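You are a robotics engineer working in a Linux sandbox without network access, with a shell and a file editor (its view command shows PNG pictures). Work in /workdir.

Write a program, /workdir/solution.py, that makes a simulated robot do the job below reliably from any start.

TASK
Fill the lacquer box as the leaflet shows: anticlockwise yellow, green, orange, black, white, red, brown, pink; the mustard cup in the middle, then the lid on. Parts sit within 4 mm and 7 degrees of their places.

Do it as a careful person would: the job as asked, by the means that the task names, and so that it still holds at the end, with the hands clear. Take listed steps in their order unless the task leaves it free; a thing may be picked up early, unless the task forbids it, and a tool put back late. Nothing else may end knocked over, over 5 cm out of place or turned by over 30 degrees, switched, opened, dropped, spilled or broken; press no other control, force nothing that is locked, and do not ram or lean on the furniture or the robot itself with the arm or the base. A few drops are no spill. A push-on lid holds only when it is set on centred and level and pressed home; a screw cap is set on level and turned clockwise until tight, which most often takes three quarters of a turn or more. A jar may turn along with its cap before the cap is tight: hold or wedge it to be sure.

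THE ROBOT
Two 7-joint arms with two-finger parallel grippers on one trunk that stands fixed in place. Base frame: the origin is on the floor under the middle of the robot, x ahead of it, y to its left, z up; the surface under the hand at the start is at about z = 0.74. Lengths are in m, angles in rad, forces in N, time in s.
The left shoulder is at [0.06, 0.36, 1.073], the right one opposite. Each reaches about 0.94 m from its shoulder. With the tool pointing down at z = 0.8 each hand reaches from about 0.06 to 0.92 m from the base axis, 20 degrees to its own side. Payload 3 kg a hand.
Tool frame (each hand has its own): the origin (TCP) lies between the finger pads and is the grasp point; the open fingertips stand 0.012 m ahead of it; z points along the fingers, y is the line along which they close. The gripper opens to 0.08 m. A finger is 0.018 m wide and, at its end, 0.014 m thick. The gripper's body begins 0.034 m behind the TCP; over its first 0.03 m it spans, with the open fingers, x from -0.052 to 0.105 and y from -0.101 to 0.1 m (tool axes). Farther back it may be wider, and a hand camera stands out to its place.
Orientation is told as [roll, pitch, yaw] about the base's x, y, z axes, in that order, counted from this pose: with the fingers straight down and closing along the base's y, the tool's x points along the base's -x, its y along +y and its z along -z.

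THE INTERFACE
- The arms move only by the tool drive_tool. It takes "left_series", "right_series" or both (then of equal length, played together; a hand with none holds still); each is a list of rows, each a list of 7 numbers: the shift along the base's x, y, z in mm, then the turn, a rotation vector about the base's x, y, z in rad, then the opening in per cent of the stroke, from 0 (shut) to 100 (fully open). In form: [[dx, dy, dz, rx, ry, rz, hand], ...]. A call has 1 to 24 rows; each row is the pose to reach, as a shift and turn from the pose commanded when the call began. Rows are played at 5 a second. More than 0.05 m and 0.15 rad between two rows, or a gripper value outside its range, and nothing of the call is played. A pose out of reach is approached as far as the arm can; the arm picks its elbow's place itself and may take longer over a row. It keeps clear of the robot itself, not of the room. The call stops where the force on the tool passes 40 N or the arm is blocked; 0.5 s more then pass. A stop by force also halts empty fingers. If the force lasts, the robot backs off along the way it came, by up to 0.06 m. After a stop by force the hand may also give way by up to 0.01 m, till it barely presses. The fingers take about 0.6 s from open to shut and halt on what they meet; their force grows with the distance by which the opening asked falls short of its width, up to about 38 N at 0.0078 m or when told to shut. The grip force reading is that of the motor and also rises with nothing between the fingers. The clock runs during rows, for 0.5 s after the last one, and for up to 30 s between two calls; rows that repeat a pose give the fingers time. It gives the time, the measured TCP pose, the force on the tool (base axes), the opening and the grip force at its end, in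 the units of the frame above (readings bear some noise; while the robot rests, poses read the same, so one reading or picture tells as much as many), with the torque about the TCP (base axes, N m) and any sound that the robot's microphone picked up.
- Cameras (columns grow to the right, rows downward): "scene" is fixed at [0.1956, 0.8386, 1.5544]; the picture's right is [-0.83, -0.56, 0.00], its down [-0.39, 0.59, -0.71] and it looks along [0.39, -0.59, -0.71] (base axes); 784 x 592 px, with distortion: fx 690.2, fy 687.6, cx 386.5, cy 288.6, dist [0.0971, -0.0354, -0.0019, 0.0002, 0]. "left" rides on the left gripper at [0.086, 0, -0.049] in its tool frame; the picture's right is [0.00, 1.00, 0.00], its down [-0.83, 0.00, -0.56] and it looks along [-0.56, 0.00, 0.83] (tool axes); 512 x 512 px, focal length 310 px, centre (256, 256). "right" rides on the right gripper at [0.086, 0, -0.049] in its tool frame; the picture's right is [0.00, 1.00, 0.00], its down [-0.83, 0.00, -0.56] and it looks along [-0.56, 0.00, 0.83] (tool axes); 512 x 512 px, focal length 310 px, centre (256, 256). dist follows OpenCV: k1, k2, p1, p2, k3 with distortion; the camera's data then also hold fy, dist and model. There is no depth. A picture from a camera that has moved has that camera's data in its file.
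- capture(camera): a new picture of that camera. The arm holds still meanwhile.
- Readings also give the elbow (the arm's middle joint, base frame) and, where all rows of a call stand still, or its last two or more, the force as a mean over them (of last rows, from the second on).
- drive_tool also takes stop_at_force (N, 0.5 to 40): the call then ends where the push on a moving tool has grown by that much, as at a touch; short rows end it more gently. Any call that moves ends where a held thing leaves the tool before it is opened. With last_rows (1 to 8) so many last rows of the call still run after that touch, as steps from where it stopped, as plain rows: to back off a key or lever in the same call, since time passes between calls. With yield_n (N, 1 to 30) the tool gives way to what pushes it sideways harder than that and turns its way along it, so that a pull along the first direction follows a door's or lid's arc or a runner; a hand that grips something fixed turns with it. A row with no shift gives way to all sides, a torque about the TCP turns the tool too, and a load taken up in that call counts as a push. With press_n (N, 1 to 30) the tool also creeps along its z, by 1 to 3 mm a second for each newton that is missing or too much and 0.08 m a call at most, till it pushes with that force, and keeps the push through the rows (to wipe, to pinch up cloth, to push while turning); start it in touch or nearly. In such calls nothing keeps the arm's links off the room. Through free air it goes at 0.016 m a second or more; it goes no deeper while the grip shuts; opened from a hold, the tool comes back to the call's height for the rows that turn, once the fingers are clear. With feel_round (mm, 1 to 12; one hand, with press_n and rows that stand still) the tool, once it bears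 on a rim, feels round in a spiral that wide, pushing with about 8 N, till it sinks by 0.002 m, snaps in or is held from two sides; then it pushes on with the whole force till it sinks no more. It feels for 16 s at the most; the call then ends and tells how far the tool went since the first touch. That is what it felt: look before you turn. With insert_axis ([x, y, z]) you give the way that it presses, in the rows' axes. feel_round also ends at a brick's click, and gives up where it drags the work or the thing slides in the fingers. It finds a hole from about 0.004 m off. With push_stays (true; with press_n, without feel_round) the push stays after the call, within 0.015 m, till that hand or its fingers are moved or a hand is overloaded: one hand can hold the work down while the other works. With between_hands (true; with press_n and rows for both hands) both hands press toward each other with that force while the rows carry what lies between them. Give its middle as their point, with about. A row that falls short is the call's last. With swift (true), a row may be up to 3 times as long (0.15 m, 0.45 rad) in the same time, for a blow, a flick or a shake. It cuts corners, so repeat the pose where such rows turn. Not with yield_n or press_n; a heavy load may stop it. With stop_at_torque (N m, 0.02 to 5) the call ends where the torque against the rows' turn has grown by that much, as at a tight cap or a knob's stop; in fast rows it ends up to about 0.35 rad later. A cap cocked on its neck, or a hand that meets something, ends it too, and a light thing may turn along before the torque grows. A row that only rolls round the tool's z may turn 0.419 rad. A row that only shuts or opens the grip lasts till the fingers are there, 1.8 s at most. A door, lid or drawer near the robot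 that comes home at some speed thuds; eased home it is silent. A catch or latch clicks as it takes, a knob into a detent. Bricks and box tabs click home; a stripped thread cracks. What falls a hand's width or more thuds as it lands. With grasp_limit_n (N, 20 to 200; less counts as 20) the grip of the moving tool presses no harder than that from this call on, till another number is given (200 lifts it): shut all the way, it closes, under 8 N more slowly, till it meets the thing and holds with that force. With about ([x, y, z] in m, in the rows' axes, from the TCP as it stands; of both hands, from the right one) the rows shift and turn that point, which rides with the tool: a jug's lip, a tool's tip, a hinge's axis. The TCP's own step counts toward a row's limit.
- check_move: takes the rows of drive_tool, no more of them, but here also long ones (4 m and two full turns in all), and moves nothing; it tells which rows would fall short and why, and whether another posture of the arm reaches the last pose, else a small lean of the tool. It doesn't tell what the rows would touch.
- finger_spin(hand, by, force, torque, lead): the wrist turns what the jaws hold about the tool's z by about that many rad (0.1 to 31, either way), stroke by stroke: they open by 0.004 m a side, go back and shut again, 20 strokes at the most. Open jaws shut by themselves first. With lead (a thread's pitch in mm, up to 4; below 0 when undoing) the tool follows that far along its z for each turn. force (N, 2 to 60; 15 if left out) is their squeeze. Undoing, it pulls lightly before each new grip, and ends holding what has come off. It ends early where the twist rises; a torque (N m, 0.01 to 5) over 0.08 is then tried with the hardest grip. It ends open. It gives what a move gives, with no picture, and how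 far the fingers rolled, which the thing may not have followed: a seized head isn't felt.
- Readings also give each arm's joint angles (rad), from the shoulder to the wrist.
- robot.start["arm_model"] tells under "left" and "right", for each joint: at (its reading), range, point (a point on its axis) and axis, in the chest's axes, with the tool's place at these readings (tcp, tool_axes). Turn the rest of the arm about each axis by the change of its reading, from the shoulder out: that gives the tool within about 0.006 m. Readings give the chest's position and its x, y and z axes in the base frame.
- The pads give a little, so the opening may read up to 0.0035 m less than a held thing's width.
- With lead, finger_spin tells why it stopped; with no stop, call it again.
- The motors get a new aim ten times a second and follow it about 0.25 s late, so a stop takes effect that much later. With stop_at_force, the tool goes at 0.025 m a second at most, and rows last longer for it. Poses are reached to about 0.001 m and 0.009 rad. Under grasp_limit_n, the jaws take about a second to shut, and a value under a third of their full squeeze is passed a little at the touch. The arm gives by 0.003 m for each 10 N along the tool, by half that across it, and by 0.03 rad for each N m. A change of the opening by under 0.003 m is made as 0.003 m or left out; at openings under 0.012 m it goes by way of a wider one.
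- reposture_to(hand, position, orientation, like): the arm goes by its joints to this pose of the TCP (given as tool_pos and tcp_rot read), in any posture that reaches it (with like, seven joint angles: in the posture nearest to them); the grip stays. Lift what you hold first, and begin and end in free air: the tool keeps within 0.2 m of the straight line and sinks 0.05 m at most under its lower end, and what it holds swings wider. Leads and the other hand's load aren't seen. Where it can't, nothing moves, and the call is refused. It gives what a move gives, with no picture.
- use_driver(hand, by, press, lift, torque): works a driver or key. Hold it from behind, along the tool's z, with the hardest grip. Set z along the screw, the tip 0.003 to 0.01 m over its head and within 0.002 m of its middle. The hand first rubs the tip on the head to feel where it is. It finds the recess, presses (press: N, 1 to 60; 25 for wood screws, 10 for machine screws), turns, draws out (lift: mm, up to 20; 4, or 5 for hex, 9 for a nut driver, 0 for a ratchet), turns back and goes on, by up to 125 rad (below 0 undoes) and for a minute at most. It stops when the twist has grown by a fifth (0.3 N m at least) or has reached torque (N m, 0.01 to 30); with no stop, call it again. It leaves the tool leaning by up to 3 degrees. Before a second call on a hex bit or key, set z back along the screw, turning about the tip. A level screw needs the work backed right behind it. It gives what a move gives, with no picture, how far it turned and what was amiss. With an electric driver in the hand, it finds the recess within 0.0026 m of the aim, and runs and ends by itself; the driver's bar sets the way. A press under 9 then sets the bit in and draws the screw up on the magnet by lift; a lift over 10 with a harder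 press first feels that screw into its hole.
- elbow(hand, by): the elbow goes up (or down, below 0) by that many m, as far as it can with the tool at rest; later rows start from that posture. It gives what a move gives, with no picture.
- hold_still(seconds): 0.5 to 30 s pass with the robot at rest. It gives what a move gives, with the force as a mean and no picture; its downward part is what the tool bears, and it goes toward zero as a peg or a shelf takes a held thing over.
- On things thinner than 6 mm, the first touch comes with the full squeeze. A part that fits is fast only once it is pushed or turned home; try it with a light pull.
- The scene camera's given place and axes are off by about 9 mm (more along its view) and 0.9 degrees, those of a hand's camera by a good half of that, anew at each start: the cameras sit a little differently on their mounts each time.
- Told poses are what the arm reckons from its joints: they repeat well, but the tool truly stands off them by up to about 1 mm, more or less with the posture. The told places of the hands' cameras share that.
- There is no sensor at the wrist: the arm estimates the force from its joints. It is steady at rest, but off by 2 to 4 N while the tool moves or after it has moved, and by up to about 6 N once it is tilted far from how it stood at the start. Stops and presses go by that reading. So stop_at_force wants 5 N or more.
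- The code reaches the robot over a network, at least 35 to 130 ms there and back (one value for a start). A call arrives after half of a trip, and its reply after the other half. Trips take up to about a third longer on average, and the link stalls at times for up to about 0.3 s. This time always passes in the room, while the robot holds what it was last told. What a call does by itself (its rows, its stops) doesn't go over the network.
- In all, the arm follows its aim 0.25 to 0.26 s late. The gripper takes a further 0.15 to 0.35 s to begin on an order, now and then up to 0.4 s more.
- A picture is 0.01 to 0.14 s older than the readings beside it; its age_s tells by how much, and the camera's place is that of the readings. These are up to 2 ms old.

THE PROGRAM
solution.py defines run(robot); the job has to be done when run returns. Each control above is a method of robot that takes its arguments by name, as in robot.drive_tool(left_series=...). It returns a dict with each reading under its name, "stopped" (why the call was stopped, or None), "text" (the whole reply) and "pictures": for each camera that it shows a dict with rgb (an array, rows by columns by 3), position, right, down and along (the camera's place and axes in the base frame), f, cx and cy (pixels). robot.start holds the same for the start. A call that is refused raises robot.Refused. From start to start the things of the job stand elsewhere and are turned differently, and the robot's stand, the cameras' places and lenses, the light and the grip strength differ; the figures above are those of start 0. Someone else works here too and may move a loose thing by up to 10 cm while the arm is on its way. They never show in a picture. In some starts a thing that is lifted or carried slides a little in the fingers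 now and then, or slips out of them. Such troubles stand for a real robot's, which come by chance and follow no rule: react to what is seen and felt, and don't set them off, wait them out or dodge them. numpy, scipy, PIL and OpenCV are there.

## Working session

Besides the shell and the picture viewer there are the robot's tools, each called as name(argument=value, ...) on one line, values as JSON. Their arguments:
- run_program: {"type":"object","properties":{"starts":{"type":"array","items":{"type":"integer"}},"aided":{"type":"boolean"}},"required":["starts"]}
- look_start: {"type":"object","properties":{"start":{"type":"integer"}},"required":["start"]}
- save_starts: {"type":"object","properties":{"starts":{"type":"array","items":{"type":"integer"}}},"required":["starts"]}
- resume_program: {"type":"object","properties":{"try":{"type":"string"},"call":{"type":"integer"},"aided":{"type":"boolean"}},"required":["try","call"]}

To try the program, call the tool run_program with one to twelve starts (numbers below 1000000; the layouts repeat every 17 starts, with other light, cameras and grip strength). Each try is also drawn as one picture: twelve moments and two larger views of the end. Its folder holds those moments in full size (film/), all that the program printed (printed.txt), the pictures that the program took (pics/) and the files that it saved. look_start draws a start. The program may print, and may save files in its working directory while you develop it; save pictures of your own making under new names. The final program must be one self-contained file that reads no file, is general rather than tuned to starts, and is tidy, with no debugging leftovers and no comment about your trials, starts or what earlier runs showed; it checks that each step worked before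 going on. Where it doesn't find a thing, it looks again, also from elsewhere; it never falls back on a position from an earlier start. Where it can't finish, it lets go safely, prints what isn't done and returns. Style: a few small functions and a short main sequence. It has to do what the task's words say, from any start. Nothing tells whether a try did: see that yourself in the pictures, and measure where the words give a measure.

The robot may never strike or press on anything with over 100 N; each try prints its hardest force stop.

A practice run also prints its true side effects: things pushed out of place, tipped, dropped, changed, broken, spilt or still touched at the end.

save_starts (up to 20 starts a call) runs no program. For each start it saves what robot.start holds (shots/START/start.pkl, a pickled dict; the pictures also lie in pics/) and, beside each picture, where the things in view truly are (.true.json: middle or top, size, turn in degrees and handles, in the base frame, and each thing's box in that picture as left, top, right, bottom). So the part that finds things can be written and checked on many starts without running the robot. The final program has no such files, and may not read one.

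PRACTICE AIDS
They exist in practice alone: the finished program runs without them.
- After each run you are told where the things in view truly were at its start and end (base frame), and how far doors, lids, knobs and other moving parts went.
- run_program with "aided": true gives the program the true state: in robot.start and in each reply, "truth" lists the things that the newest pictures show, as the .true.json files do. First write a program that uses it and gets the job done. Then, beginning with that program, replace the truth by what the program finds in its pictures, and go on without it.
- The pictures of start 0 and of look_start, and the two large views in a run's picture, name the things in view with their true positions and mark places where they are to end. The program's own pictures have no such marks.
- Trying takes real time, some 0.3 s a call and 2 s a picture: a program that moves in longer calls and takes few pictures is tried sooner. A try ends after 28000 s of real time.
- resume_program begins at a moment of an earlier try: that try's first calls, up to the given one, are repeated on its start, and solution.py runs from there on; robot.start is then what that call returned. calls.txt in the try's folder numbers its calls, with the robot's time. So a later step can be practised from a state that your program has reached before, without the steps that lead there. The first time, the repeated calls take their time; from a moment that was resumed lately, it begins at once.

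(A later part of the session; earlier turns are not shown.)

```bash
cd /workdir && f() { grep -v "refresh.*True\|discover\|hover z\|force on the tool changed\|lowered" $1 | cut -c1-230; }; f runs/011_start16/log.txt | awk '/DROP red/{p=1} p' | head -64;  echo; f runs/011_start7/log.txt | awk '/DROP brown/{p=1} p' | head -45
```

```text
[168 316s] DROP red ([0.647, 0.052, 0.764], -10.0, 180) from box [ -58. -172.]
[169 316s] EVENT slip red
[169 316s] EVENT deliver red
[171 320s]   call right [] F [-0.9, -1.4, 1.1]
[171 320s]   move right False {} off (5.2,-1.4,-27.4 y-0.0 t0.2) F [-0.9, -1.4, 1.1]
[172 320s]   v65 refresh red False q0.40 s0.19 v0.75 (659.9,101.6,740.0 y-10.1 t0.0) err(12.9,49.6,-9.0 y-0.1 t180) MISSING
[172 320s] END red seated False (-103.8,230.4,60.7 y-141.0 t15.2)
[178 330s]  ANY [66, 67, 68] [0.667 0.04 ] 0.76 (646.0,52.3,774.5 y93.3 t177.7) [('red', 'err(-0.6,-0.1,-4.5 y103.3 t180)')] [('red', [0.647, 0.052, 0.764], 180)]
[178 330s] PLAN red None
[178 330s] PLAN cup left cost 0.0 grip (0.0,0.0,46.0 y0.0 t0.0) open 0.072 hand (731.3,22.1,795.2 y4.1 t0.1) spot (445.4,120.0,740.0 y0.0 t0.0)
[181 345s]   v69 refresh red False q1.00 s0.81 v1.00 (730.6,22.3,749.2 y4.2 t0.2) err(83.6,-29.7,0.2 y14.2 t180) 
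[186 352s]   v71 held cup q0.91 s0.58 v0.73 gap 0.0532 change (0.1,0.2,-0.1 y-0.0 t0.6) at (730.6,22.4,749.0 y5.0 t0.2) err(-0.4,-0.7,-0.0 y0.0 t0)
[189 359s] DROP cup ([0.564, 0.176, 0.772], 18.0, 0) from box [-141.  -48.]
[190 359s] EVENT slip cup
[190 359s] EVENT deliver cup
[193 362s]   v73 refresh cup False q0.62 s0.18 v1.00 (596.7,179.2,815.5 y24.8 t23.3) err(41.5,5.3,64.6 y0.0 t0) MISSING
[193 362s] END cup seated False (-68.6,-103.8,60.7 y25.5 t26.9)
[195 365s]       found cup (564.3,174.8,749.2 y1.1 t0.2) err(0.3,-1.2,0.2 y-0.0 t0)
[195 365s] PLAN red None
[195 365s] PLAN orange left cost 0.0 grip (0.0,0.0,30.0 y0.0 t0.0) open 0.072 hand (704.3,151.3,790.0 y-0.3 t0.2) spot (445.4,200.0,740.0 y0.0 t0.0)
[197 370s]   v75 refresh red False q1.00 s0.83 v0.87 (704.6,151.5,759.4 y-0.1 t0.1) err(57.6,99.5,10.4 y9.9 t180) 
[202 377s]   v77 held orange q1.00 s0.87 v0.53 gap 0.0546 change (0.2,-0.1,-0.3 y-0.3 t0.3) at (704.4,151.2,759.1 y-0.1 t0.1) err(-0.6,0.1,0.1 y-0.1 t0)
[205 384s] DROP orange ([0.577, 0.303, 0.774], 72.0, 90) from box [-128.   79.]
[206 384s] EVENT slip orange
[206 384s] EVENT deliver orange
[209 388s]   v79 refresh orange False q0.51 s0.17 v1.00 (596.9,248.6,825.7 y-46.4 t4.8) err(21.0,-55.0,66.7 y-118.4 t90) MISSING
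[209 388s] END orange seated False (-56.7,54.1,66.1 y-54.0 t4.5)
[215 402s]  ANY [80, 81, 82] [0.648 0.206] 0.64 (591.2,298.8,773.3 y5.0 t89.4) [('orange', 'err(-0.1,0.3,-0.6 y-67.0 t90)')] [('orange', [0.577, 0.303, 0.774], 90), ('red', [0.647, 0.052, 0.764], 180)]
[215 402s] PLAN orange left cost 4.8 grip (13.0,-5.2,15.0 y-22.0 t90.0) open 0.080 hand (577.1,303.3,787.4 y-17.3 t0.6) spot (445.4,280.0,762.2 y0.0 t35.0)
[222 419s]   held orange True gap 0.0591
[224 422s]   held orange True gap 0.0577
[228 428s] END orange seated False (-256.9,123.3,-18.2 y3.6 t0.1)
[228 428s] PLAN orange left cost 0.0 grip (0.0,0.0,30.0 y0.0 t0.0) open 0.072 hand (448.3,275.3,770.2 y3.6 t0.0) spot False
[235 438s]   v90 held orange q0.93 s0.78 v0.69 gap 0.0549 change (0.1,-0.0,-0.4 y0.0 t0.1) at (449.0,275.5,739.6 y3.8 t0.3) err(-0.0,0.5,-0.4 y-0.2 t0)
[237 442s]   v91 held orange q0.87 s0.73 v0.72 gap 0.0546 change (-0.2,-0.1,-2.7 y-0.1 t0.3) at (704.7,151.3,801.6 y-0.1 t0.7) err(-0.3,-0.6,-0.4 y-0.1 t0)
[241 449s] END orange seated True (0.1,-0.1,0.6 y0.1 t0.2)
[241 449s] PLAN red None
[241 449s] PLAN orange left cost 0.0 grip (0.0,0.0,30.0 y0.0 t0.0) open 0.072 hand (705.4,151.8,789.3 y0.4 t0.1) spot (445.4,200.0,740.0 y0.0 t0.0)
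[243 454s]   v93 refresh red False q1.00 s0.82 v0.88 (705.4,151.8,759.4 y0.4 t0.1) err(58.5,99.8,10.4 y10.4 t180) 
[248 461s]   v95 held orange q1.00 s0.89 v0.53 gap 0.0549 change (-0.2,-0.0,-0.1 y-0.2 t0.5) at (705.2,152.4,759.1 y0.2 t0.1) err(-0.7,-0.6,0.1 y0.2 t0)
[250 464s]   v96 held orange q0.90 s0.71 v0.76 gap 0.0543 change (0.7,0.0,-6.6 y0.2 t0.2) at (445.9,200.3,799.3 y0.1 t0.4) err(-0.0,0.3,-0.7 y0.1 t1)
[252 470s]   move left False {'stride': 0.003, 'stop_at_force': 14} off (0.5,-0.6,1.1 y0.1 t0.3) F [0.7, -0.8, -0.6]
[255 473s] END orange seated False (-259.4,49.3,-18.3 y-0.2 t0.1)
[255 473s] PLAN orange left cost 0.0 grip (0.0,0.0,30.0 y0.0 t0.0) open 0.072 hand (445.6,199.7,769.9 y0.1 t0.2) spot False
[262 482s]   v100 held orange q0.95 s0.80 v0.68 gap 0.0549 change (0.2,0.0,0.2 y-0.1 t0.2) at (446.0,199.8,739.6 y0.1 t0.3) err(-0.0,-0.2,-0.4 y0.1 t0)
[264 485s]   v101 held orange q0.90 s0.75 v0.67 gap 0.0549 change (-0.2,-0.0,0.1 y-0.1 t0.2) at (704.9,151.3,808.1 y-0.2 t0.1) err(-0.1,-0.7,0.1 y-0.2 t0)
[268 493s] END orange seated True (-0.3,-0.2,0.6 y0.2 t0.2)
[268 493s] PLAN red None
[268 493s] PLAN orange left cost 0.0 grip (0.0,0.0,30.0 y0.0 t0.0) open 0.072 hand (705.0,151.6,789.4 y0.4 t0.1) spot (445.4,200.0,740.0 y0.0 t0.0)
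[270 497s]   v103 refresh red False q1.00 s0.83 v0.87 (705.1,151.6,759.6 y0.5 t0.1) err(58.1,99.6,10.6 y10.5 t180) 
[275 504s]   v105 held orange q0.99 s0.87 v0.55 gap 0.0549 change (0.6,0.1,-0.1 y-0.1 t0.4) at (705.2,151.6,759.1 y0.5 t0.1) err(-0.8,-0.4,0.1 y0.5 t0)
[277 507s]   v106 held orange q0.87 s0.71 v0.73 gap 0.0546 change (0.3,-0.1,-3.9 y0.1 t0.3) at (445.3,200.3,802.4 y0.2 t0.4) err(0.3,0.3,-0.6 y0.2 t1)
[281 516s] END orange seated False (-259.4,49.1,-18.9 y-0.1 t0.1)
[281 516s] PLAN orange left cost 0.0 grip (0.0,0.0,30.0 y0.0 t0.0) open 0.072 hand (445.6,199.7,769.6 y0.1 t0.2) spot False
[288 526s]   v110 held orange q0.96 s0.80 v0.68 gap 0.0549 change (-0.2,-0.1,0.2 y0.0 t0.3) at (446.0,200.1,739.7 y0.1 t0.2) err(-0.1,0.1,-0.3 y0.1 t0)
[290 528s]   v111 held orange q0.91 s0.76 v0.67 gap 0.0549 change (-0.2,-0.0,0.1 y-0.1 t0.1) at (704.6,151.1,808.6 y-0.1 t0.2) err(-0.5,-0.9,-0.4 y-0.1 t0)
[294 536s] END orange seated True (-0.2,0.2,0.6 y0.3 t0.2)
[294 536s] PLAN red None
[294 536s] PLAN orange left cost 0.0 grip (0.0,0.0,30.0 y0.0 t0.0) open 0.072 hand (705.3,151.9,789.6 y0.6 t0.1) spot (445.4,200.0,740.0 y0.0 t0.0)
[296 540s]   v113 refresh red False q1.00 s0.82 v0.87 (705.2,152.0,759.5 y0.6 t0.1) err(58.2,100.0,10.5 y10.6 t180) 
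[301 546s]   v115 held orange q0.97 s0.85 v0.54 gap 0.0546 change (-0.0,-0.1,-0.4 y-0.1 t0.1) at (705.3,152.1,759.0 y0.9 t0.1) err(-0.7,0.1,0.0 y-0.1 t0)
[303 549s]   v116 held orange q0.92 s0.71 v0.69 gap 0.0546 change (0.7,-0.1,-0.3 y-0.2 t0.3) at (445.9,200.3,805.6 y-0.3 t0.5) err(-0.2,0.4,-0.4 y-0.3 t0)
[307 558s] END orange seated False (-259.6,47.6,-18.9 y-0.1 t0.1)
[307 558s] PLAN orange left cost 0.0 grip (0.0,0.0,30.0 y0.0 t0.0) open 0.072 hand (445.6,198.1,769.6 y0.2 t0.2) spot False

[106 202s] DROP brown ([0.455, 0.095, 0.76], 54.0, 169) from box [-201.  -30.]
[107 202s] EVENT slip brown
[107 202s] EVENT deliver brown
[110 206s]   v41 refresh brown False q0.24 s0.07 v0.86 (535.3,100.8,749.0 y134.6 t0.0) err(80.3,5.8,4.0 y80.6 t169) MISSING
[110 206s] END brown seated False (119.9,174.6,66.2 y-57.6 t18.6)
[117 225s]  ANY [42, 43, 44] [0.536 0.023] 0.84 (454.0,96.9,774.9 y44.7 t170.4) [('brown', 'err(0.9,0.2,0.1 y-9.3 t169)')] [('brown', [0.455, 0.095, 0.76], 169)]
[117 225s] PLAN brown None
[117 225s] PLAN yellow left cost 0.0 grip (0.0,0.0,30.0 y0.0 t0.0) open 0.072 hand (582.9,124.8,789.5 y-90.4 t0.1) spot (395.3,240.0,740.0 y0.0 t0.0)
[125 247s]   v47 held yellow q0.89 s0.77 v0.57 gap 0.0546 change (0.0,0.2,-0.1 y-0.0 t0.3) at (582.8,124.0,758.8 y-90.2 t0.3) err(-0.3,0.1,-0.2 y-0.2 t0)
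[127 251s]   v48 held yellow q0.84 s0.63 v0.69 gap 0.0546 change (0.2,-0.2,-0.1 y-0.1 t0.4) at (395.9,240.1,786.3 y-0.3 t0.5) err(-0.1,0.2,0.3 y-0.3 t1)
[129 257s]   move left False {'stride': 0.003, 'stop_at_force': 14} off (-0.0,0.4,1.5 y0.3 t0.1) F [-0.1, -0.3, 0.4]
[132 260s] END yellow seated False (-115.2,-187.7,-19.1 y90.4 t0.2)
[132 260s] PLAN yellow left cost 0.0 grip (0.0,0.0,30.0 y0.0 t0.0) open 0.072 hand (395.3,240.1,770.0 y0.4 t0.2) spot False
[139 269s]   v52 held yellow q0.93 s0.75 v0.68 gap 0.0546 change (0.1,0.1,-0.8 y-0.1 t0.4) at (395.7,240.1,740.0 y0.3 t0.2) err(0.6,0.1,-0.0 y0.3 t0)
[142 277s] DROP yellow ([0.615, -0.022, 0.777], 9.0, 90) from box [ -41. -147.]
[143 277s] EVENT slip yellow
[143 277s] EVENT deliver yellow
[146 280s]   v54 refresh yellow False q0.85 s0.50 v0.40 (652.1,46.8,749.0 y-0.2 t0.0) err(37.1,68.8,-13.0 y-9.2 t90) MISSING
[146 280s] END yellow seated False (54.0,4.4,58.2 y84.2 t28.8)
[153 297s]  ANY [55, 56, 57] [0.587 0.071] 0.59 (613.3,-6.6,777.7 y8.7 t90.5) [('yellow', 'err(0.4,0.6,0.6 y-0.3 t90)')] [('yellow', [0.615, -0.022, 0.777], 90), ('brown', [0.455, 0.095, 0.76], 169)]
[153 297s] PLAN yellow right cost 5.2 grip (0.0,7.0,15.0 y90.0 t80.0) open 0.080 hand (615.3,-21.5,784.6 y98.1 t10.5) spot (395.3,-40.0,753.8 y-90.0 t30.0)
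[160 313s]   held yellow True gap 0.0567
[161 314s]   call right ['stopped in row 6 (right hand): the held thing left the tool; the commanded pose is now the measured one'] F [1.5, 1.1, -0.3]
[162 316s]   move right False {} off (111.1,14.2,132.1 y80.3 t39.0) F [1.8, 1.3, 0.1]
[163 316s] EVENT slip yellow
[163 316s] EVENT deliver yellow
[166 319s]   v62 refresh yellow False q0.99 s0.79 v0.95 (626.8,-62.7,748.1 y-1.4 t0.4) err(51.8,-40.8,-13.9 y3.6 t90) MISSING
[166 319s] END yellow seated False (130.8,30.4,77.3 y65.1 t85.6)
[172 332s]  ANY [63, 64, 65] [ 0.613 -0.006] 0.63 (576.3,-7.3,776.0 y-3.9 t90.1) [('yellow', 'err(0.3,-0.2,-1.0 y1.1 t90)')] [('yellow', [0.575, -0.022, 0.777], 90), ('brown', [0.455, 0.095, 0.76], 169)]
[172 332s] PLAN yellow right cost 6.3 grip (0.0,7.0,9.0 y90.0 t90.0) open 0.080 hand (575.7,-16.2,783.0 y85.9 t0.2) spot (395.3,-40.0,757.7 y-90.0 t40.0)
[179 347s]   held yellow True gap 0.0569
[180 348s]   call right ['stopped in row 3 (right hand): the held thing left the tool; the commanded pose is now the measured one'] F [1.3, 0.9, -0.2]
[181 350s]   move right False {} off (115.4,23.0,135.0 y84.4 t49.5) F [1.3, 0.9, -0.4]
[182 350s] EVENT slip yellow
[182 350s] EVENT deliver yellow
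[185 353s]   v70 refresh yellow False q1.00 s0.83 v1.00 (626.2,-63.5,748.3 y-3.1 t0.3) err(51.2,-44.6,-13.7 y0.9 t90) MISSING
[185 353s] END yellow seated False (131.6,-6.7,71.6 y84.0 t89.9)
[191 369s]  ANY [71, 72, 73] [ 0.576 -0.007] 0.64 (575.9,-4.1,777.1 y-3.8 t90.1) [('yellow', 'err(-0.2,-0.1,0.0 y0.2 t90)')] [('yellow', [0.575, -0.019, 0.777], 90), ('brown', [0.455, 0.095, 0.76], 169)]
[191 369s] PLAN yellow right cost 6.3 grip (0.0,7.0,9.0 y90.0 t90.0) open 0.080 hand (575.2,-13.1,784.0 y86.1 t0.2) spot (395.3,-40.0,757.7 y-90.0 t40.0)
[198 389s] EVENT slip yellow
[201 393s]   v77 refresh yellow False q0.99 s0.80 v1.00 (626.4,-63.4,748.1 y-2.1 t0.3) err(99.3,-17.5,-13.9 y2.9 t90) 
[201 393s] END yellow seated False (128.3,-6.8,18.2 y86.3 t90.1)
[207 408s]  ANY [78, 79, 80] [ 0.576 -0.004] 0.65 (529.1,-30.9,776.0 y-5.6 t89.6) [('yellow', 'err(0.6,0.2,-0.9 y-0.6 t90)')] [('yellow', [0.527, -0.046, 0.777], 90), ('brown', [0.455, 0.095, 0.76], 169)]
[207 408s] PLAN yellow right cost 5.2 grip (0.0,7.0,15.0 y90.0 t80.0) open 0.080 hand (527.6,-45.7,783.1 y84.3 t9.6) spot (395.3,-40.0,753.8 y-90.0 t30.0)
[214 428s]   held yellow True gap 0.058
```

```bash
cd /workdir && cat dev/build.sh && wc -l src/* && cat src/a_geometry.py src/b_vision.py
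```

```text
cd /workdir; if [ "$1" = final ]; then cat src/*.py > solution.py; else cat src/*.py dev/tail.py $1 > solution.py; fi; python3 -c "import solution" && wc -l solution.py
  141 src/a_geometry.py
  259 src/b_vision.py
   96 src/b_wfallen.py
  166 src/c_arm.py
  116 src/d_scene.py
  304 src/e_job.py
 1082 total
"""Fill the lacquer box as its leaflet shows, and put the lid on.

Things are found by fitting their edges in the pictures of the hand cameras. The left
arm sets every part in; what it cannot take squarely is first moved to a free spot.
Lengths are in metres, angles in radians, poses are 4 x 4 matrices.
"""
from collections import namedtuple
from functools import lru_cache
from itertools import product

import cv2
import numpy as np
from numpy.linalg import inv, norm
from scipy.spatial.transform import Rotation

MM, DEG = 0.001, np.pi / 180
TABLE, BOARD = 0.740, 0.749


# ---------------------------------------------------------------- geometry

def shift(x=0.0, y=0.0, z=0.0):
    T = np.eye(4)
    T[:3, 3] = x, y, z
    return T


def turn(x=0.0, y=0.0, z=0.0):
    T = np.eye(4)
    T[:3, :3] = Rotation.from_rotvec([x, y, z]).as_matrix()
    return T


def raised(pose, by):
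    return shift(z=by) @ pose


def apply(T, points):
    return np.asarray(points) @ T[:3, :3].T + T[:3, 3]


def rotvec(T):
    return Rotation.from_matrix(T[:3, :3]).as_rotvec()


def tilt(T):
    return np.arccos(min(T[2, 2], 1.0))


def heading(T):
    return np.arctan2(T[1, 0] - T[0, 1], T[0, 0] + T[1, 1])


def wrap(angle, period=2 * np.pi):
    return (angle + period / 2) % period - period / 2


def apart(A, B):
    return norm(A[:2, 3] - B[:2, 3])


class Shape:
    """An upright prism, given by its sides' directions and distances, alike every `period` (degrees, mm).

    Its edges are rings (inset, height, sign). Sign 1 means paler inside the ring, -1 darker, 0 either.
    `rims` always show; of `outer` the outermost shows, of `inner` the innermost. `marks` are searched for.
    """

    def __init__(self, angles, distances, period, marks, outer, rims=(), inner=()):
        angles = np.array(angles) * DEG
        self.normals = np.c_[np.cos(angles), np.sin(angles), 0 * angles]
        self.distances = np.broadcast_to(distances, angles.shape) * MM
        self.marks, self.outer, self.rims, self.inner = (
            np.reshape(rings, (-1, 3)) * [MM, MM, 1] for rings in (marks, outer, rims, inner))
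        self.height, self.period = self.outer[:, 1].max(), period * DEG
        self.planes = np.r_[np.c_[self.normals, -self.distances], [[0, 0, 1, -self.height], [0, 0, -1, 0]]]

    def ring(self, inset, height):
        """The sides of a ring, as pairs of corners running anticlockwise."""
        n, d = self.normals[:, :2], self.distances - inset
        corners = np.linalg.solve(np.stack([np.roll(n, 1, 0), n], 1), np.c_[np.roll(d, 1), d][..., None])
        corners = np.c_[corners[..., 0], np.full(len(n), height)]
        return np.stack([corners, np.roll(corners, -1, 0)], 1)

    @lru_cache
    def corners(self):
        return np.r_[self.ring(0, 0)[:, 0], self.ring(0, self.height)[:, 0]]

    def edges(self, eye):
        """The segments that show from `eye`, with their signs."""
        segments, signs = [], []
        for rings, way in [(self.outer, 1), (self.inner, -1)] + [(rim[None], 1) for rim in self.rims]:
            if len(rings):
                out = (self.distances - self.normals @ eye)[:, None] - rings[:, 0]
                chosen = (way * out / (eye[2] - rings[:, 1])).argmax(1)
                segments.append(np.array([self.ring(*ring[:2]) for ring in rings])[chosen, np.arange(len(chosen))])
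                signs.append(rings[chosen, 2])
        if len(self.outer) > 1 and VERT:
            facing = self.normals @ eye > self.distances
            segments.append(np.stack([self.ring(*ring[:2])[facing != np.roll(facing, 1), 0] for ring in self.outer[:2]], 1))
            signs.append(np.zeros(len(segments[-1])))
        return np.concatenate(segments), np.concatenate(signs)

    def distance(self, points):
        return (points @ self.planes[:, :3].T + self.planes[:, 3]).max(-1)

    def hides(self, eye, points, margin=1.5 * MM):
        """Which of the points lie behind or in the prism, seen from `eye`."""
        start = self.planes[:, :3] @ eye + self.planes[:, 3] - margin
        rate = (points - eye) @ self.planes[:, :3].T + 1e-12
        enter = np.where(rate < 0, -start / rate, 0).max(1)
        leave = np.where(rate > 0, -start / rate, 1).min(1)
        return np.maximum(enter, 0) < np.minimum(leave, 1)


OCTAGON = np.arange(8) * 45
DISH = Shape([-90, 22.5, 90, 157.5], [27.6, 25.2, 27.6, 25.2], 360, marks=[(0, 30, 1), (2.9, 30, -1)],
             outer=[(0, 4.2, 0), (0, 30, 1)], rims=[(0, 30, 1), (2.9, 30, -1)])
CUP = Shape(np.arange(24) * 15, 26.9, 1, marks=[(0, 46, 1), (3, 46, -1)],
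            outer=[(0, 4.2, 0), (0, 46, 1)], rims=[(0, 46, 1), (3, 46, -1)])
BOX = Shape(OCTAGON, 112, 45, marks=[(0, 11, -1)], rims=[(68.8, 21.7, 0), (82.7, 21.7, 0)],
            outer=[(0, 4.1, -1), (0, 11.15, -1), (4.2, 18.3, -1), (8.4, 23.3, -1)])
LID = Shape(OCTAGON, 112, 45, marks=[(0, 54, -1)], rims=[(0, 54, 0), (16, 54, 0)],
            outer=[(0, 0, 0), (0, 54, 0)], inner=[(5.3, 0, 0), (16, 54, 0)])
LEAFLET = Shape([0, 90, 180, 270], [153, 210, 153, 210], 360, marks=[(0, 60, 0)], outer=[(0, 60, 0)])

ANTICLOCKWISE = ["yellow", "green", "orange", "black", "white", "red", "brown", "pink"]
STEPS = ANTICLOCKWISE[0::2] + ANTICLOCKWISE[1::2] + ["cup", "lid"]  # the leaflet's order
SHAPES = {"box": BOX, "leaflet": LEAFLET, "lid": LID, "cup": CUP, **dict.fromkeys(ANTICLOCKWISE, DISH)}
FOODS = {  # square roots of red, green and blue, as shares of the white rim's
    "yellow": (0.96, 0.85, 0.51), "green": (0.58, 0.74, 0.51), "orange": (0.92, 0.64, 0.42),
    "black": (0.48, 0.45, 0.45), "white": (0.94, 0.92, 0.92), "red": (0.84, 0.45, 0.43),
    "brown": (0.67, 0.53, 0.46), "pink": (0.96, 0.81, 0.83)}


def seat(name, box):
    """Where a part belongs. The box's x axis points away from the robot, and yellow faces the robot."""
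    floor = box @ shift(z=(12 if name == "lid" else 10) * MM)
    if name not in ANTICLOCKWISE:
        return floor
    return floor @ turn(z=(45 * ANTICLOCKWISE.index(name) - 90) * DEG) @ shift(y=-72.6 * MM)


# ---------------------------------------------------------------- pictures

CAMERA = np.array([[0, -0.827, -0.5622, 0.086], [1, 0, 0, 0], [0, -0.5622, 0.827, -0.0483], [0, 0, 0, 1]])
FINGER_EDGES = MM * np.array([
    [(9.0, 1, 10.1), (9.0, 14.1, 10.1)], [(9.0, 9.2, 10.1), (8.2, 9.7, -5.3)],
    [(9.0, 14.1, 10.1), (8.2, 14.8, -5.3)], [(8.2, 8.05, -5.3), (-8.2, 8.05, -5.3)],
    [(-8.2, 0, -5.3), (-8.2, 8.05, -5.3)], [(9.4, 15.2, -5.3), (10.1, 24.3, -20)],
    [(-9.4, 8.0, -5.3), (-10.1, 16.45, -20)]])
HAND_HULLS = MM * np.array([[(x, y, z) for x in (-half, half) for y, z in corners] for half, corners in (
    (10, [(-1, 11), (15, 11), (16, -6), (-1, -6)]),
    (11, [(6, -5), (16, -5), (37, -38), (14, -38)]),
    (32, [(-41, -33), (60, -33), (60, -45), (-41, -45)]))])


Fit = namedtuple("Fit", "pose agree shown score")


def along(segments, spacing):
    """Points spread over segments, with the index of the segment that each lies on."""
    counts = np.ceil(norm(segments[:, 1] - segments[:, 0], axis=1) / spacing).astype(int)
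    index = np.repeat(np.arange(len(segments)), counts)
    t = np.concatenate([END + (1 - 2 * END) * (np.arange(n) + 0.5) / n for n in counts])[:, None]
    return segments[index, 0] * (1 - t) + segments[index, 1] * t, index


def both_fingers(points, gap):
    points = points + [0, gap / 2, 0]
    return np.concatenate([points, points * [1, -1, 1]])


def sample(image, pixels):
    rows = pixels.reshape(len(pixels), -1, 2).astype(np.float32)
    values = cv2.remap(image, rows, None, cv2.INTER_CUBIC, borderMode=cv2.BORDER_REPLICATE)
    return values.reshape(pixels.shape[:-1] + image.shape[2:])


class View:
    """A hand camera's picture, with the tool at `position`. `mount` is the camera's pose in the tool's frame."""

    def __init__(self, picture, position, mount, gap):
        axes = np.array([picture["right"], picture["down"], picture["along"]]).T
        self.tool, self.gap = shift(*position), gap
        self.tool[:3, :3] = Rotation.from_matrix(axes @ CAMERA[:3, :3].T).as_matrix()
        self.camera = self.tool @ mount
        self.lens = np.array([[picture["f"], 0, picture["cx"] - 0.5],
                              [0, picture["f"], picture["cy"] - 0.5], [0, 0, 1]])
        self.image = np.sqrt(picture["rgb"].astype(np.float32) / 255)
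        self.pale = cv2.GaussianBlur(self.image.min(-1), (0, 0), 0.7)
        rough = norm([cv2.Sobel(self.image, -1, *axis, scale=1 / 8) for axis in ((1, 0), (0, 1))], axis=(0, 3))
        self.clutter = A0 + K0 * cv2.erode(cv2.blur(rough, (B0, B0)), np.ones((E0, E0)))
        self.free = np.pad(np.ones(np.array(self.pale.shape) - 8, np.uint8), 4)
        for hull in both_fingers(HAND_HULLS, gap):
            cv2.fillConvexPoly(self.free, cv2.convexHull(self.pixels(self.tool, hull).astype(np.int32)), 0)

    def project(self, points):
        rays = points @ self.lens.T
        return rays[..., :2] / np.maximum(rays[..., 2:], MM)

    def pixels(self, pose, points):
        return self.project(apply(inv(self.camera) @ pose, points))

    def shows(self, pose, points, others=()):
        """Which points are in the picture, and hidden neither by the hand nor by `others`."""
        u, v = np.clip(self.pixels(pose, points), 0, np.array(self.free.shape[::-1]) - 1).astype(int).T
        shown = self.free[v, u] > 0
        for shape, other in others:
            shown &= ~shape.hides((inv(other) @ self.camera)[:3, 3], apply(inv(other) @ pose, points))
        return shown


class Outline:
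    """A model's edges in one view. `place(step)` is the model's pose in the camera's frame."""

    def __init__(self, view, place, points, segments, signs):
        self.view, self.place, self.points, self.segments, self.signs = view, place, points, segments, signs

    def pixels(self, step):
        return self.view.project(apply(self.place(step), self.points))

    def normals(self, step):
        ends = self.view.project(apply(self.place(step), self.segments))
        run = ends[:, 1] - ends[:, 0]
        return run[:, ::-1] * [-1, 1] / (norm(run, axis=1, keepdims=True) + 1e-9)

    def slopes(self, step):
        """How far each point moves across its edge, in pixels, with each part of the step."""
        moved = np.array([self.pixels(step + 1e-6 * unit) for unit in np.eye(len(step))]) - self.pixels(step)
        return (moved * self.normals(step)).sum(-1).T / 1e-6

    def strengths(self, step, reach):
        """How clear an edge of the expected kind is at each half pixel across each point."""
        pixels, across = self.pixels(step)[:, None], self.normals(step)[:, None]
        line = pixels + across * np.arange(-reach - 0.5, reach + 0.6, 0.5)[:, None]
        profile = np.mean([sample(self.view.image, line + k * across[..., ::-1] * [-1, 1]) for k in SIDE], 0)
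        pale, signs = profile.min(-1), self.signs[:, None]
        either = norm(profile[:, 2:] - profile[:, :-2], axis=-1) / 1.7
        strength = np.where(signs == 0, either, np.maximum(signs * (pale[:, :-2] - pale[:, 2:]), LAM * either))
        return strength, np.tanh(np.maximum(strength - EDGE / 2, 0) / sample(self.view.clutter, line[:, 1:-1]))

    def match(self, step, reach):
        """For each point, the offset of an edge within `reach` pixels (else nan), and how clear that is."""
        (strength, clear), offsets = self.strengths(step, reach + 0.5), np.arange(-reach, reach + 0.1, 0.5)
        a, b, c = strength[:, :-2], strength[:, 1:-1], strength[:, 2:]
        peaks = ((b >= a) & (b > c) & (b > EDGE)) * b * np.exp(-(offsets / reach) ** 2)
        exact = offsets + 0.25 * (a - c) / np.minimum(a - 2 * b + c, -1e-9)
        best = np.arange(len(peaks)), peaks.argmax(1)
        return np.where(peaks.any(1), exact[best], np.nan), clear[:, 1:-1][best]

    def likeliest(self, start, play):
        """The best of some thousand steps, bred from a scatter round `start` over a few ever finer rounds."""
        slopes, random = self.slopes(start), np.random.default_rng(0)
        reach = int(np.clip(2.5 * norm(slopes * play, axis=1).max(), 5, WID))
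        support = self.strengths(start, reach)[1].astype(np.float32)
        support -= BG * cv2.blur(support, (BW, 1))
        rows, steps = np.arange(len(support)) * support.shape[1], np.zeros((1, 6))
        for scatter, blur, count in ROUNDS:
            spread = np.linalg.cholesky(inv(slopes.T @ slopes / len(slopes) / scatter ** 2 + np.diag(play ** -2.0)))
            steps = np.r_[steps, np.resize(steps, (count, 6)) + random.normal(size=(count, 6)) @ spread.T]
            table = cv2.GaussianBlur(cv2.dilate(support, np.ones((1, 2 * blur + 1))), (0, 1), blur / 2 + 0.5)
            columns = np.clip(steps.astype(np.float32) @ (2 * slopes.T).astype(np.float32) + 2 * reach + 0.5, 0, 4 * reach).astype(int)
            score = table.take(rows + columns).mean(1) - PRI * (((start + steps) / play) ** 2).sum(1)
            steps = steps[np.argsort(-score)[:count // KEEP]]
        return start + steps[0]

A0=0.012;K0=6;B0=4;E0=7;VERT=1;END=0.05;DIV=8;EDGE=0.012;LAM=0.3;SIDE=(-3,-1,1,3);TRUST=4;WID=36;SC=1.5;BG=1.0;BW=21;PRI=0.004;KEEP=20;PASSES=2;ROUNDS=[(99,5,12000),(2.5,3,6000),(1.5,2,4000),(1,1,2000),(0.5,0,1000)];MARG=0.01

def outline(view, shape, pose, place, others=()):
    """The visible edges of a shape at about `pose`, and the share of all its edges that they are."""
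    segments, signs = shape.edges((inv(pose) @ view.camera)[:3, 3])
    points, index = along(segments, shape.distances.max() / DIV)
    shown = view.shows(pose, points, others)
    return Outline(view, place, points[shown], segments[index[shown]], signs[index[shown]]), shown.mean()


def align(outlines, play, reaches=(3, 2, 2), start=0.0):
    """The step, within about `play`, that lays the outlines on their pictures; the share that agrees; a score."""
    step, prior = start + np.zeros(len(play)), 1 / np.square(play)
    for reach in reaches:
        offsets, weights = np.concatenate([edges.match(step, reach) for edges in outlines], 1)
        found, change = np.isfinite(offsets), 0 * step
        offsets, weights = offsets[found], weights[found]
        slopes = np.concatenate([edges.slopes(step) for edges in outlines])[found]
        for scale in np.geomspace(SC * reach, max(reach / 4, 0.8), 6):
            weighed = TRUST * min(1, (3 / reach) ** 2) * slopes.T * weights / (1 + ((slopes @ change - offsets) / scale) ** 2) ** 2
            change = np.linalg.solve(weighed @ slopes + np.diag(prior), weighed @ offsets - prior * step)
        step = step + change
    agreeing = np.abs(slopes @ change - offsets) < 1
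    return step, agreeing.sum() / len(found), weights[agreeing].sum() / len(found)


def nudge(step):
    return shift(*step[:3]) @ turn(*step[3:6])


def fit(view, shape, guess, play, others=(), pivot=None):
    """Refine a pose by about `play`, along and round the axes of `pivot` (by default, of the shape's top)."""
    pivot = guess @ shift(z=shape.height) if pivot is None else pivot
    seen, rest = inv(view.camera) @ pivot, inv(pivot) @ guess

    def place(step):
        return seen @ nudge(step) @ rest

    best, best_step = Fit(guess, 0.0, 0.0, -1.0), np.zeros(6)
    for wide in False, True, True, False:
        edges, shown = outline(view, shape, view.camera @ place(best_step), place, others)
        if len(edges.points) < 12:
            break
        step, agree, score = align([edges], play, start=edges.likeliest(best_step, play) if wide else best_step)
        score -= PRI * ((step / play) ** 2).sum()
        if score > best.score + (MARG if wide else -0.05):
            best, best_step = Fit(view.camera @ place(step), agree, shown, score), step
    return best


def fingers(view, mount):
    segments = both_fingers(FINGER_EDGES, view.gap)
    points, index = along(segments, 3 * MM)
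    return Outline(view, lambda step: inv(mount @ nudge(step)), points, segments[index], 0 * index)


def mount_from_fingers(views):
    """The camera's true pose in the tool's frame, from views of the fingers at two openings."""
    side, depth = np.arange(-14, 14.1, 0.8) * MM, np.arange(-27, 27.1, 1.5) * MM
    grid, contrast = np.array(list(product(side, side, depth))), 0
    for view in views:
        edges = fingers(view, CAMERA)
        across = 1.5 * edges.normals(np.zeros(6))[::2]
        for_grid = [view.project(apply(inv(CAMERA), edges.points[::2]) - part[:, None]) for part in np.array_split(grid, 4)]
        jump = np.concatenate([sample(view.image, p + across) - sample(view.image, p - across) for p in for_grid])
        contrast += np.minimum(norm(jump, axis=-1), 0.2).mean(1)
    rough = CAMERA @ shift(*grid[contrast.argmax()])
    step, agree, _ = align([fingers(view, rough) for view in views], [5 * MM] * 3 + [0.2 * DEG] * 3, (6, 4, 3, 2, 2))
    return rough @ nudge(step), agree


def mount_from_box(finger_views, box_views, mount, box):
    """Refine the camera's pose and the box's together, so that views from several sides agree."""
    def place(view):
        return lambda step: inv(view.tool @ mount @ nudge(step)) @ box @ nudge(step[6:])

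    outlines = [fingers(view, mount) for view in finger_views]
    outlines += [outline(view, BOX, box, place(view))[0] for view in box_views]
    play = [3 * MM] * 3 + [0.5 * DEG] * 3 + [5 * MM, 5 * MM, 0.5 * MM, 0.02 * DEG, 0.02 * DEG, 2 * DEG]
    step, agree, _ = align(outlines, play, (8, 6, 4, 3, 2, 2))
    return mount @ nudge(step), box @ nudge(step[6:]), agree


def vote(view, shape, frame, cell, cells):
    """For each cell of a square round `frame`, how well the shape's top rings fit when centred there."""
    rings = [(shape.ring(inset, height)[..., :2] / cell, sign) for inset, height, sign in shape.marks]
    border = int(np.abs(rings[0][0]).max()) + 2
    half = cells // 2 + border
    plane = frame @ shift(-half * cell, -half * cell, shape.marks[0, 1]) @ np.diag([cell, cell, 1, 1])
    to_picture = view.lens @ (inv(view.camera) @ plane)[:3, [0, 1, 3]]
    flat, free = (cv2.warpPerspective(image, to_picture, (2 * half, 2 * half), flags=cv2.WARP_INVERSE_MAP | cv2.INTER_LINEAR)
                  for image in (view.pale, view.free))
    gx, gy = cv2.Scharr(flat, -1, 1, 0, scale=1 / 32), cv2.Scharr(flat, -1, 0, 1, scale=1 / 32)
    weight = cv2.erode(free, None) / (cv2.magnitude(gx, gy) + 0.006)
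    gx, gy, total = gx * weight, gy * weight, 0
    for sides, sign in rings:
        for a, b in sides:
            nx, ny = (b - a)[::-1] * [-1, 1] / norm(b - a)
            agree = cv2.addWeighted(gx, nx, gy, ny, 0)
            agree = agree * agree * (np.maximum(int(sign) * agree, 0) if sign else np.abs(agree))
            spots = (np.linspace(a, b, min(int(norm(b - a) / 3), 12) + 3)[1:-1] + border).round().astype(int)
            total += cv2.dilate(sum(agree[j:j + cells, i:i + cells] for i, j in spots), None) / len(spots)
    return cv2.blur(total, (3, 3)) / (len(rings) * len(shape.normals))


def search(view, shape, frames, span, count, cell=2 * MM):
    """The likeliest poses of a shape, among the given frames slid by up to `span` within their planes."""
    cells, peaks, best = 2 * int(span / cell), [], []
    for frame in frames:
        score = vote(view, shape, frame, cell, cells)
        for j, i in np.argwhere((score == cv2.dilate(score, np.ones((15, 15)))) & (score > 0.2)):
            peaks.append((score[j, i], frame @ shift((i - cells // 2) * cell, (j - cells // 2) * cell)))
    for score, pose in sorted(peaks, key=lambda peak: -peak[0])[:500]:
        if len(best) < count and all(apart(pose, other) > 0.02 for _, other in best):
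            best.append((score, pose))
    return best


def food(view, shape, pose, others=()):
    """The colour of the food within a white rim; None if the rim is not white, or too little shows."""
    shades = []
    for insets in ([1.4 * MM], np.arange(8, 21, 3) * MM):
        points = np.concatenate([along(shape.ring(inset, shape.height), 3 * MM)[0] for inset in insets])
        points = points[view.shows(pose, points, others)]
        if len(points) < 10:
            return None
        shades.append(np.median(sample(view.image, view.pixels(pose, points)), 0))
    rim, inside = shades
    if rim.min() < max(0.8 * rim.max(), 0.45):
        return None
    misfit = np.log(np.array(list(FOODS.values())) * rim / np.maximum(inside, 0.01))
    misfit = norm(misfit - 0.6 * misfit.mean(1, keepdims=True), axis=1)
    return list(FOODS)[misfit.argmin()] if misfit.min() < 0.25 else None
```

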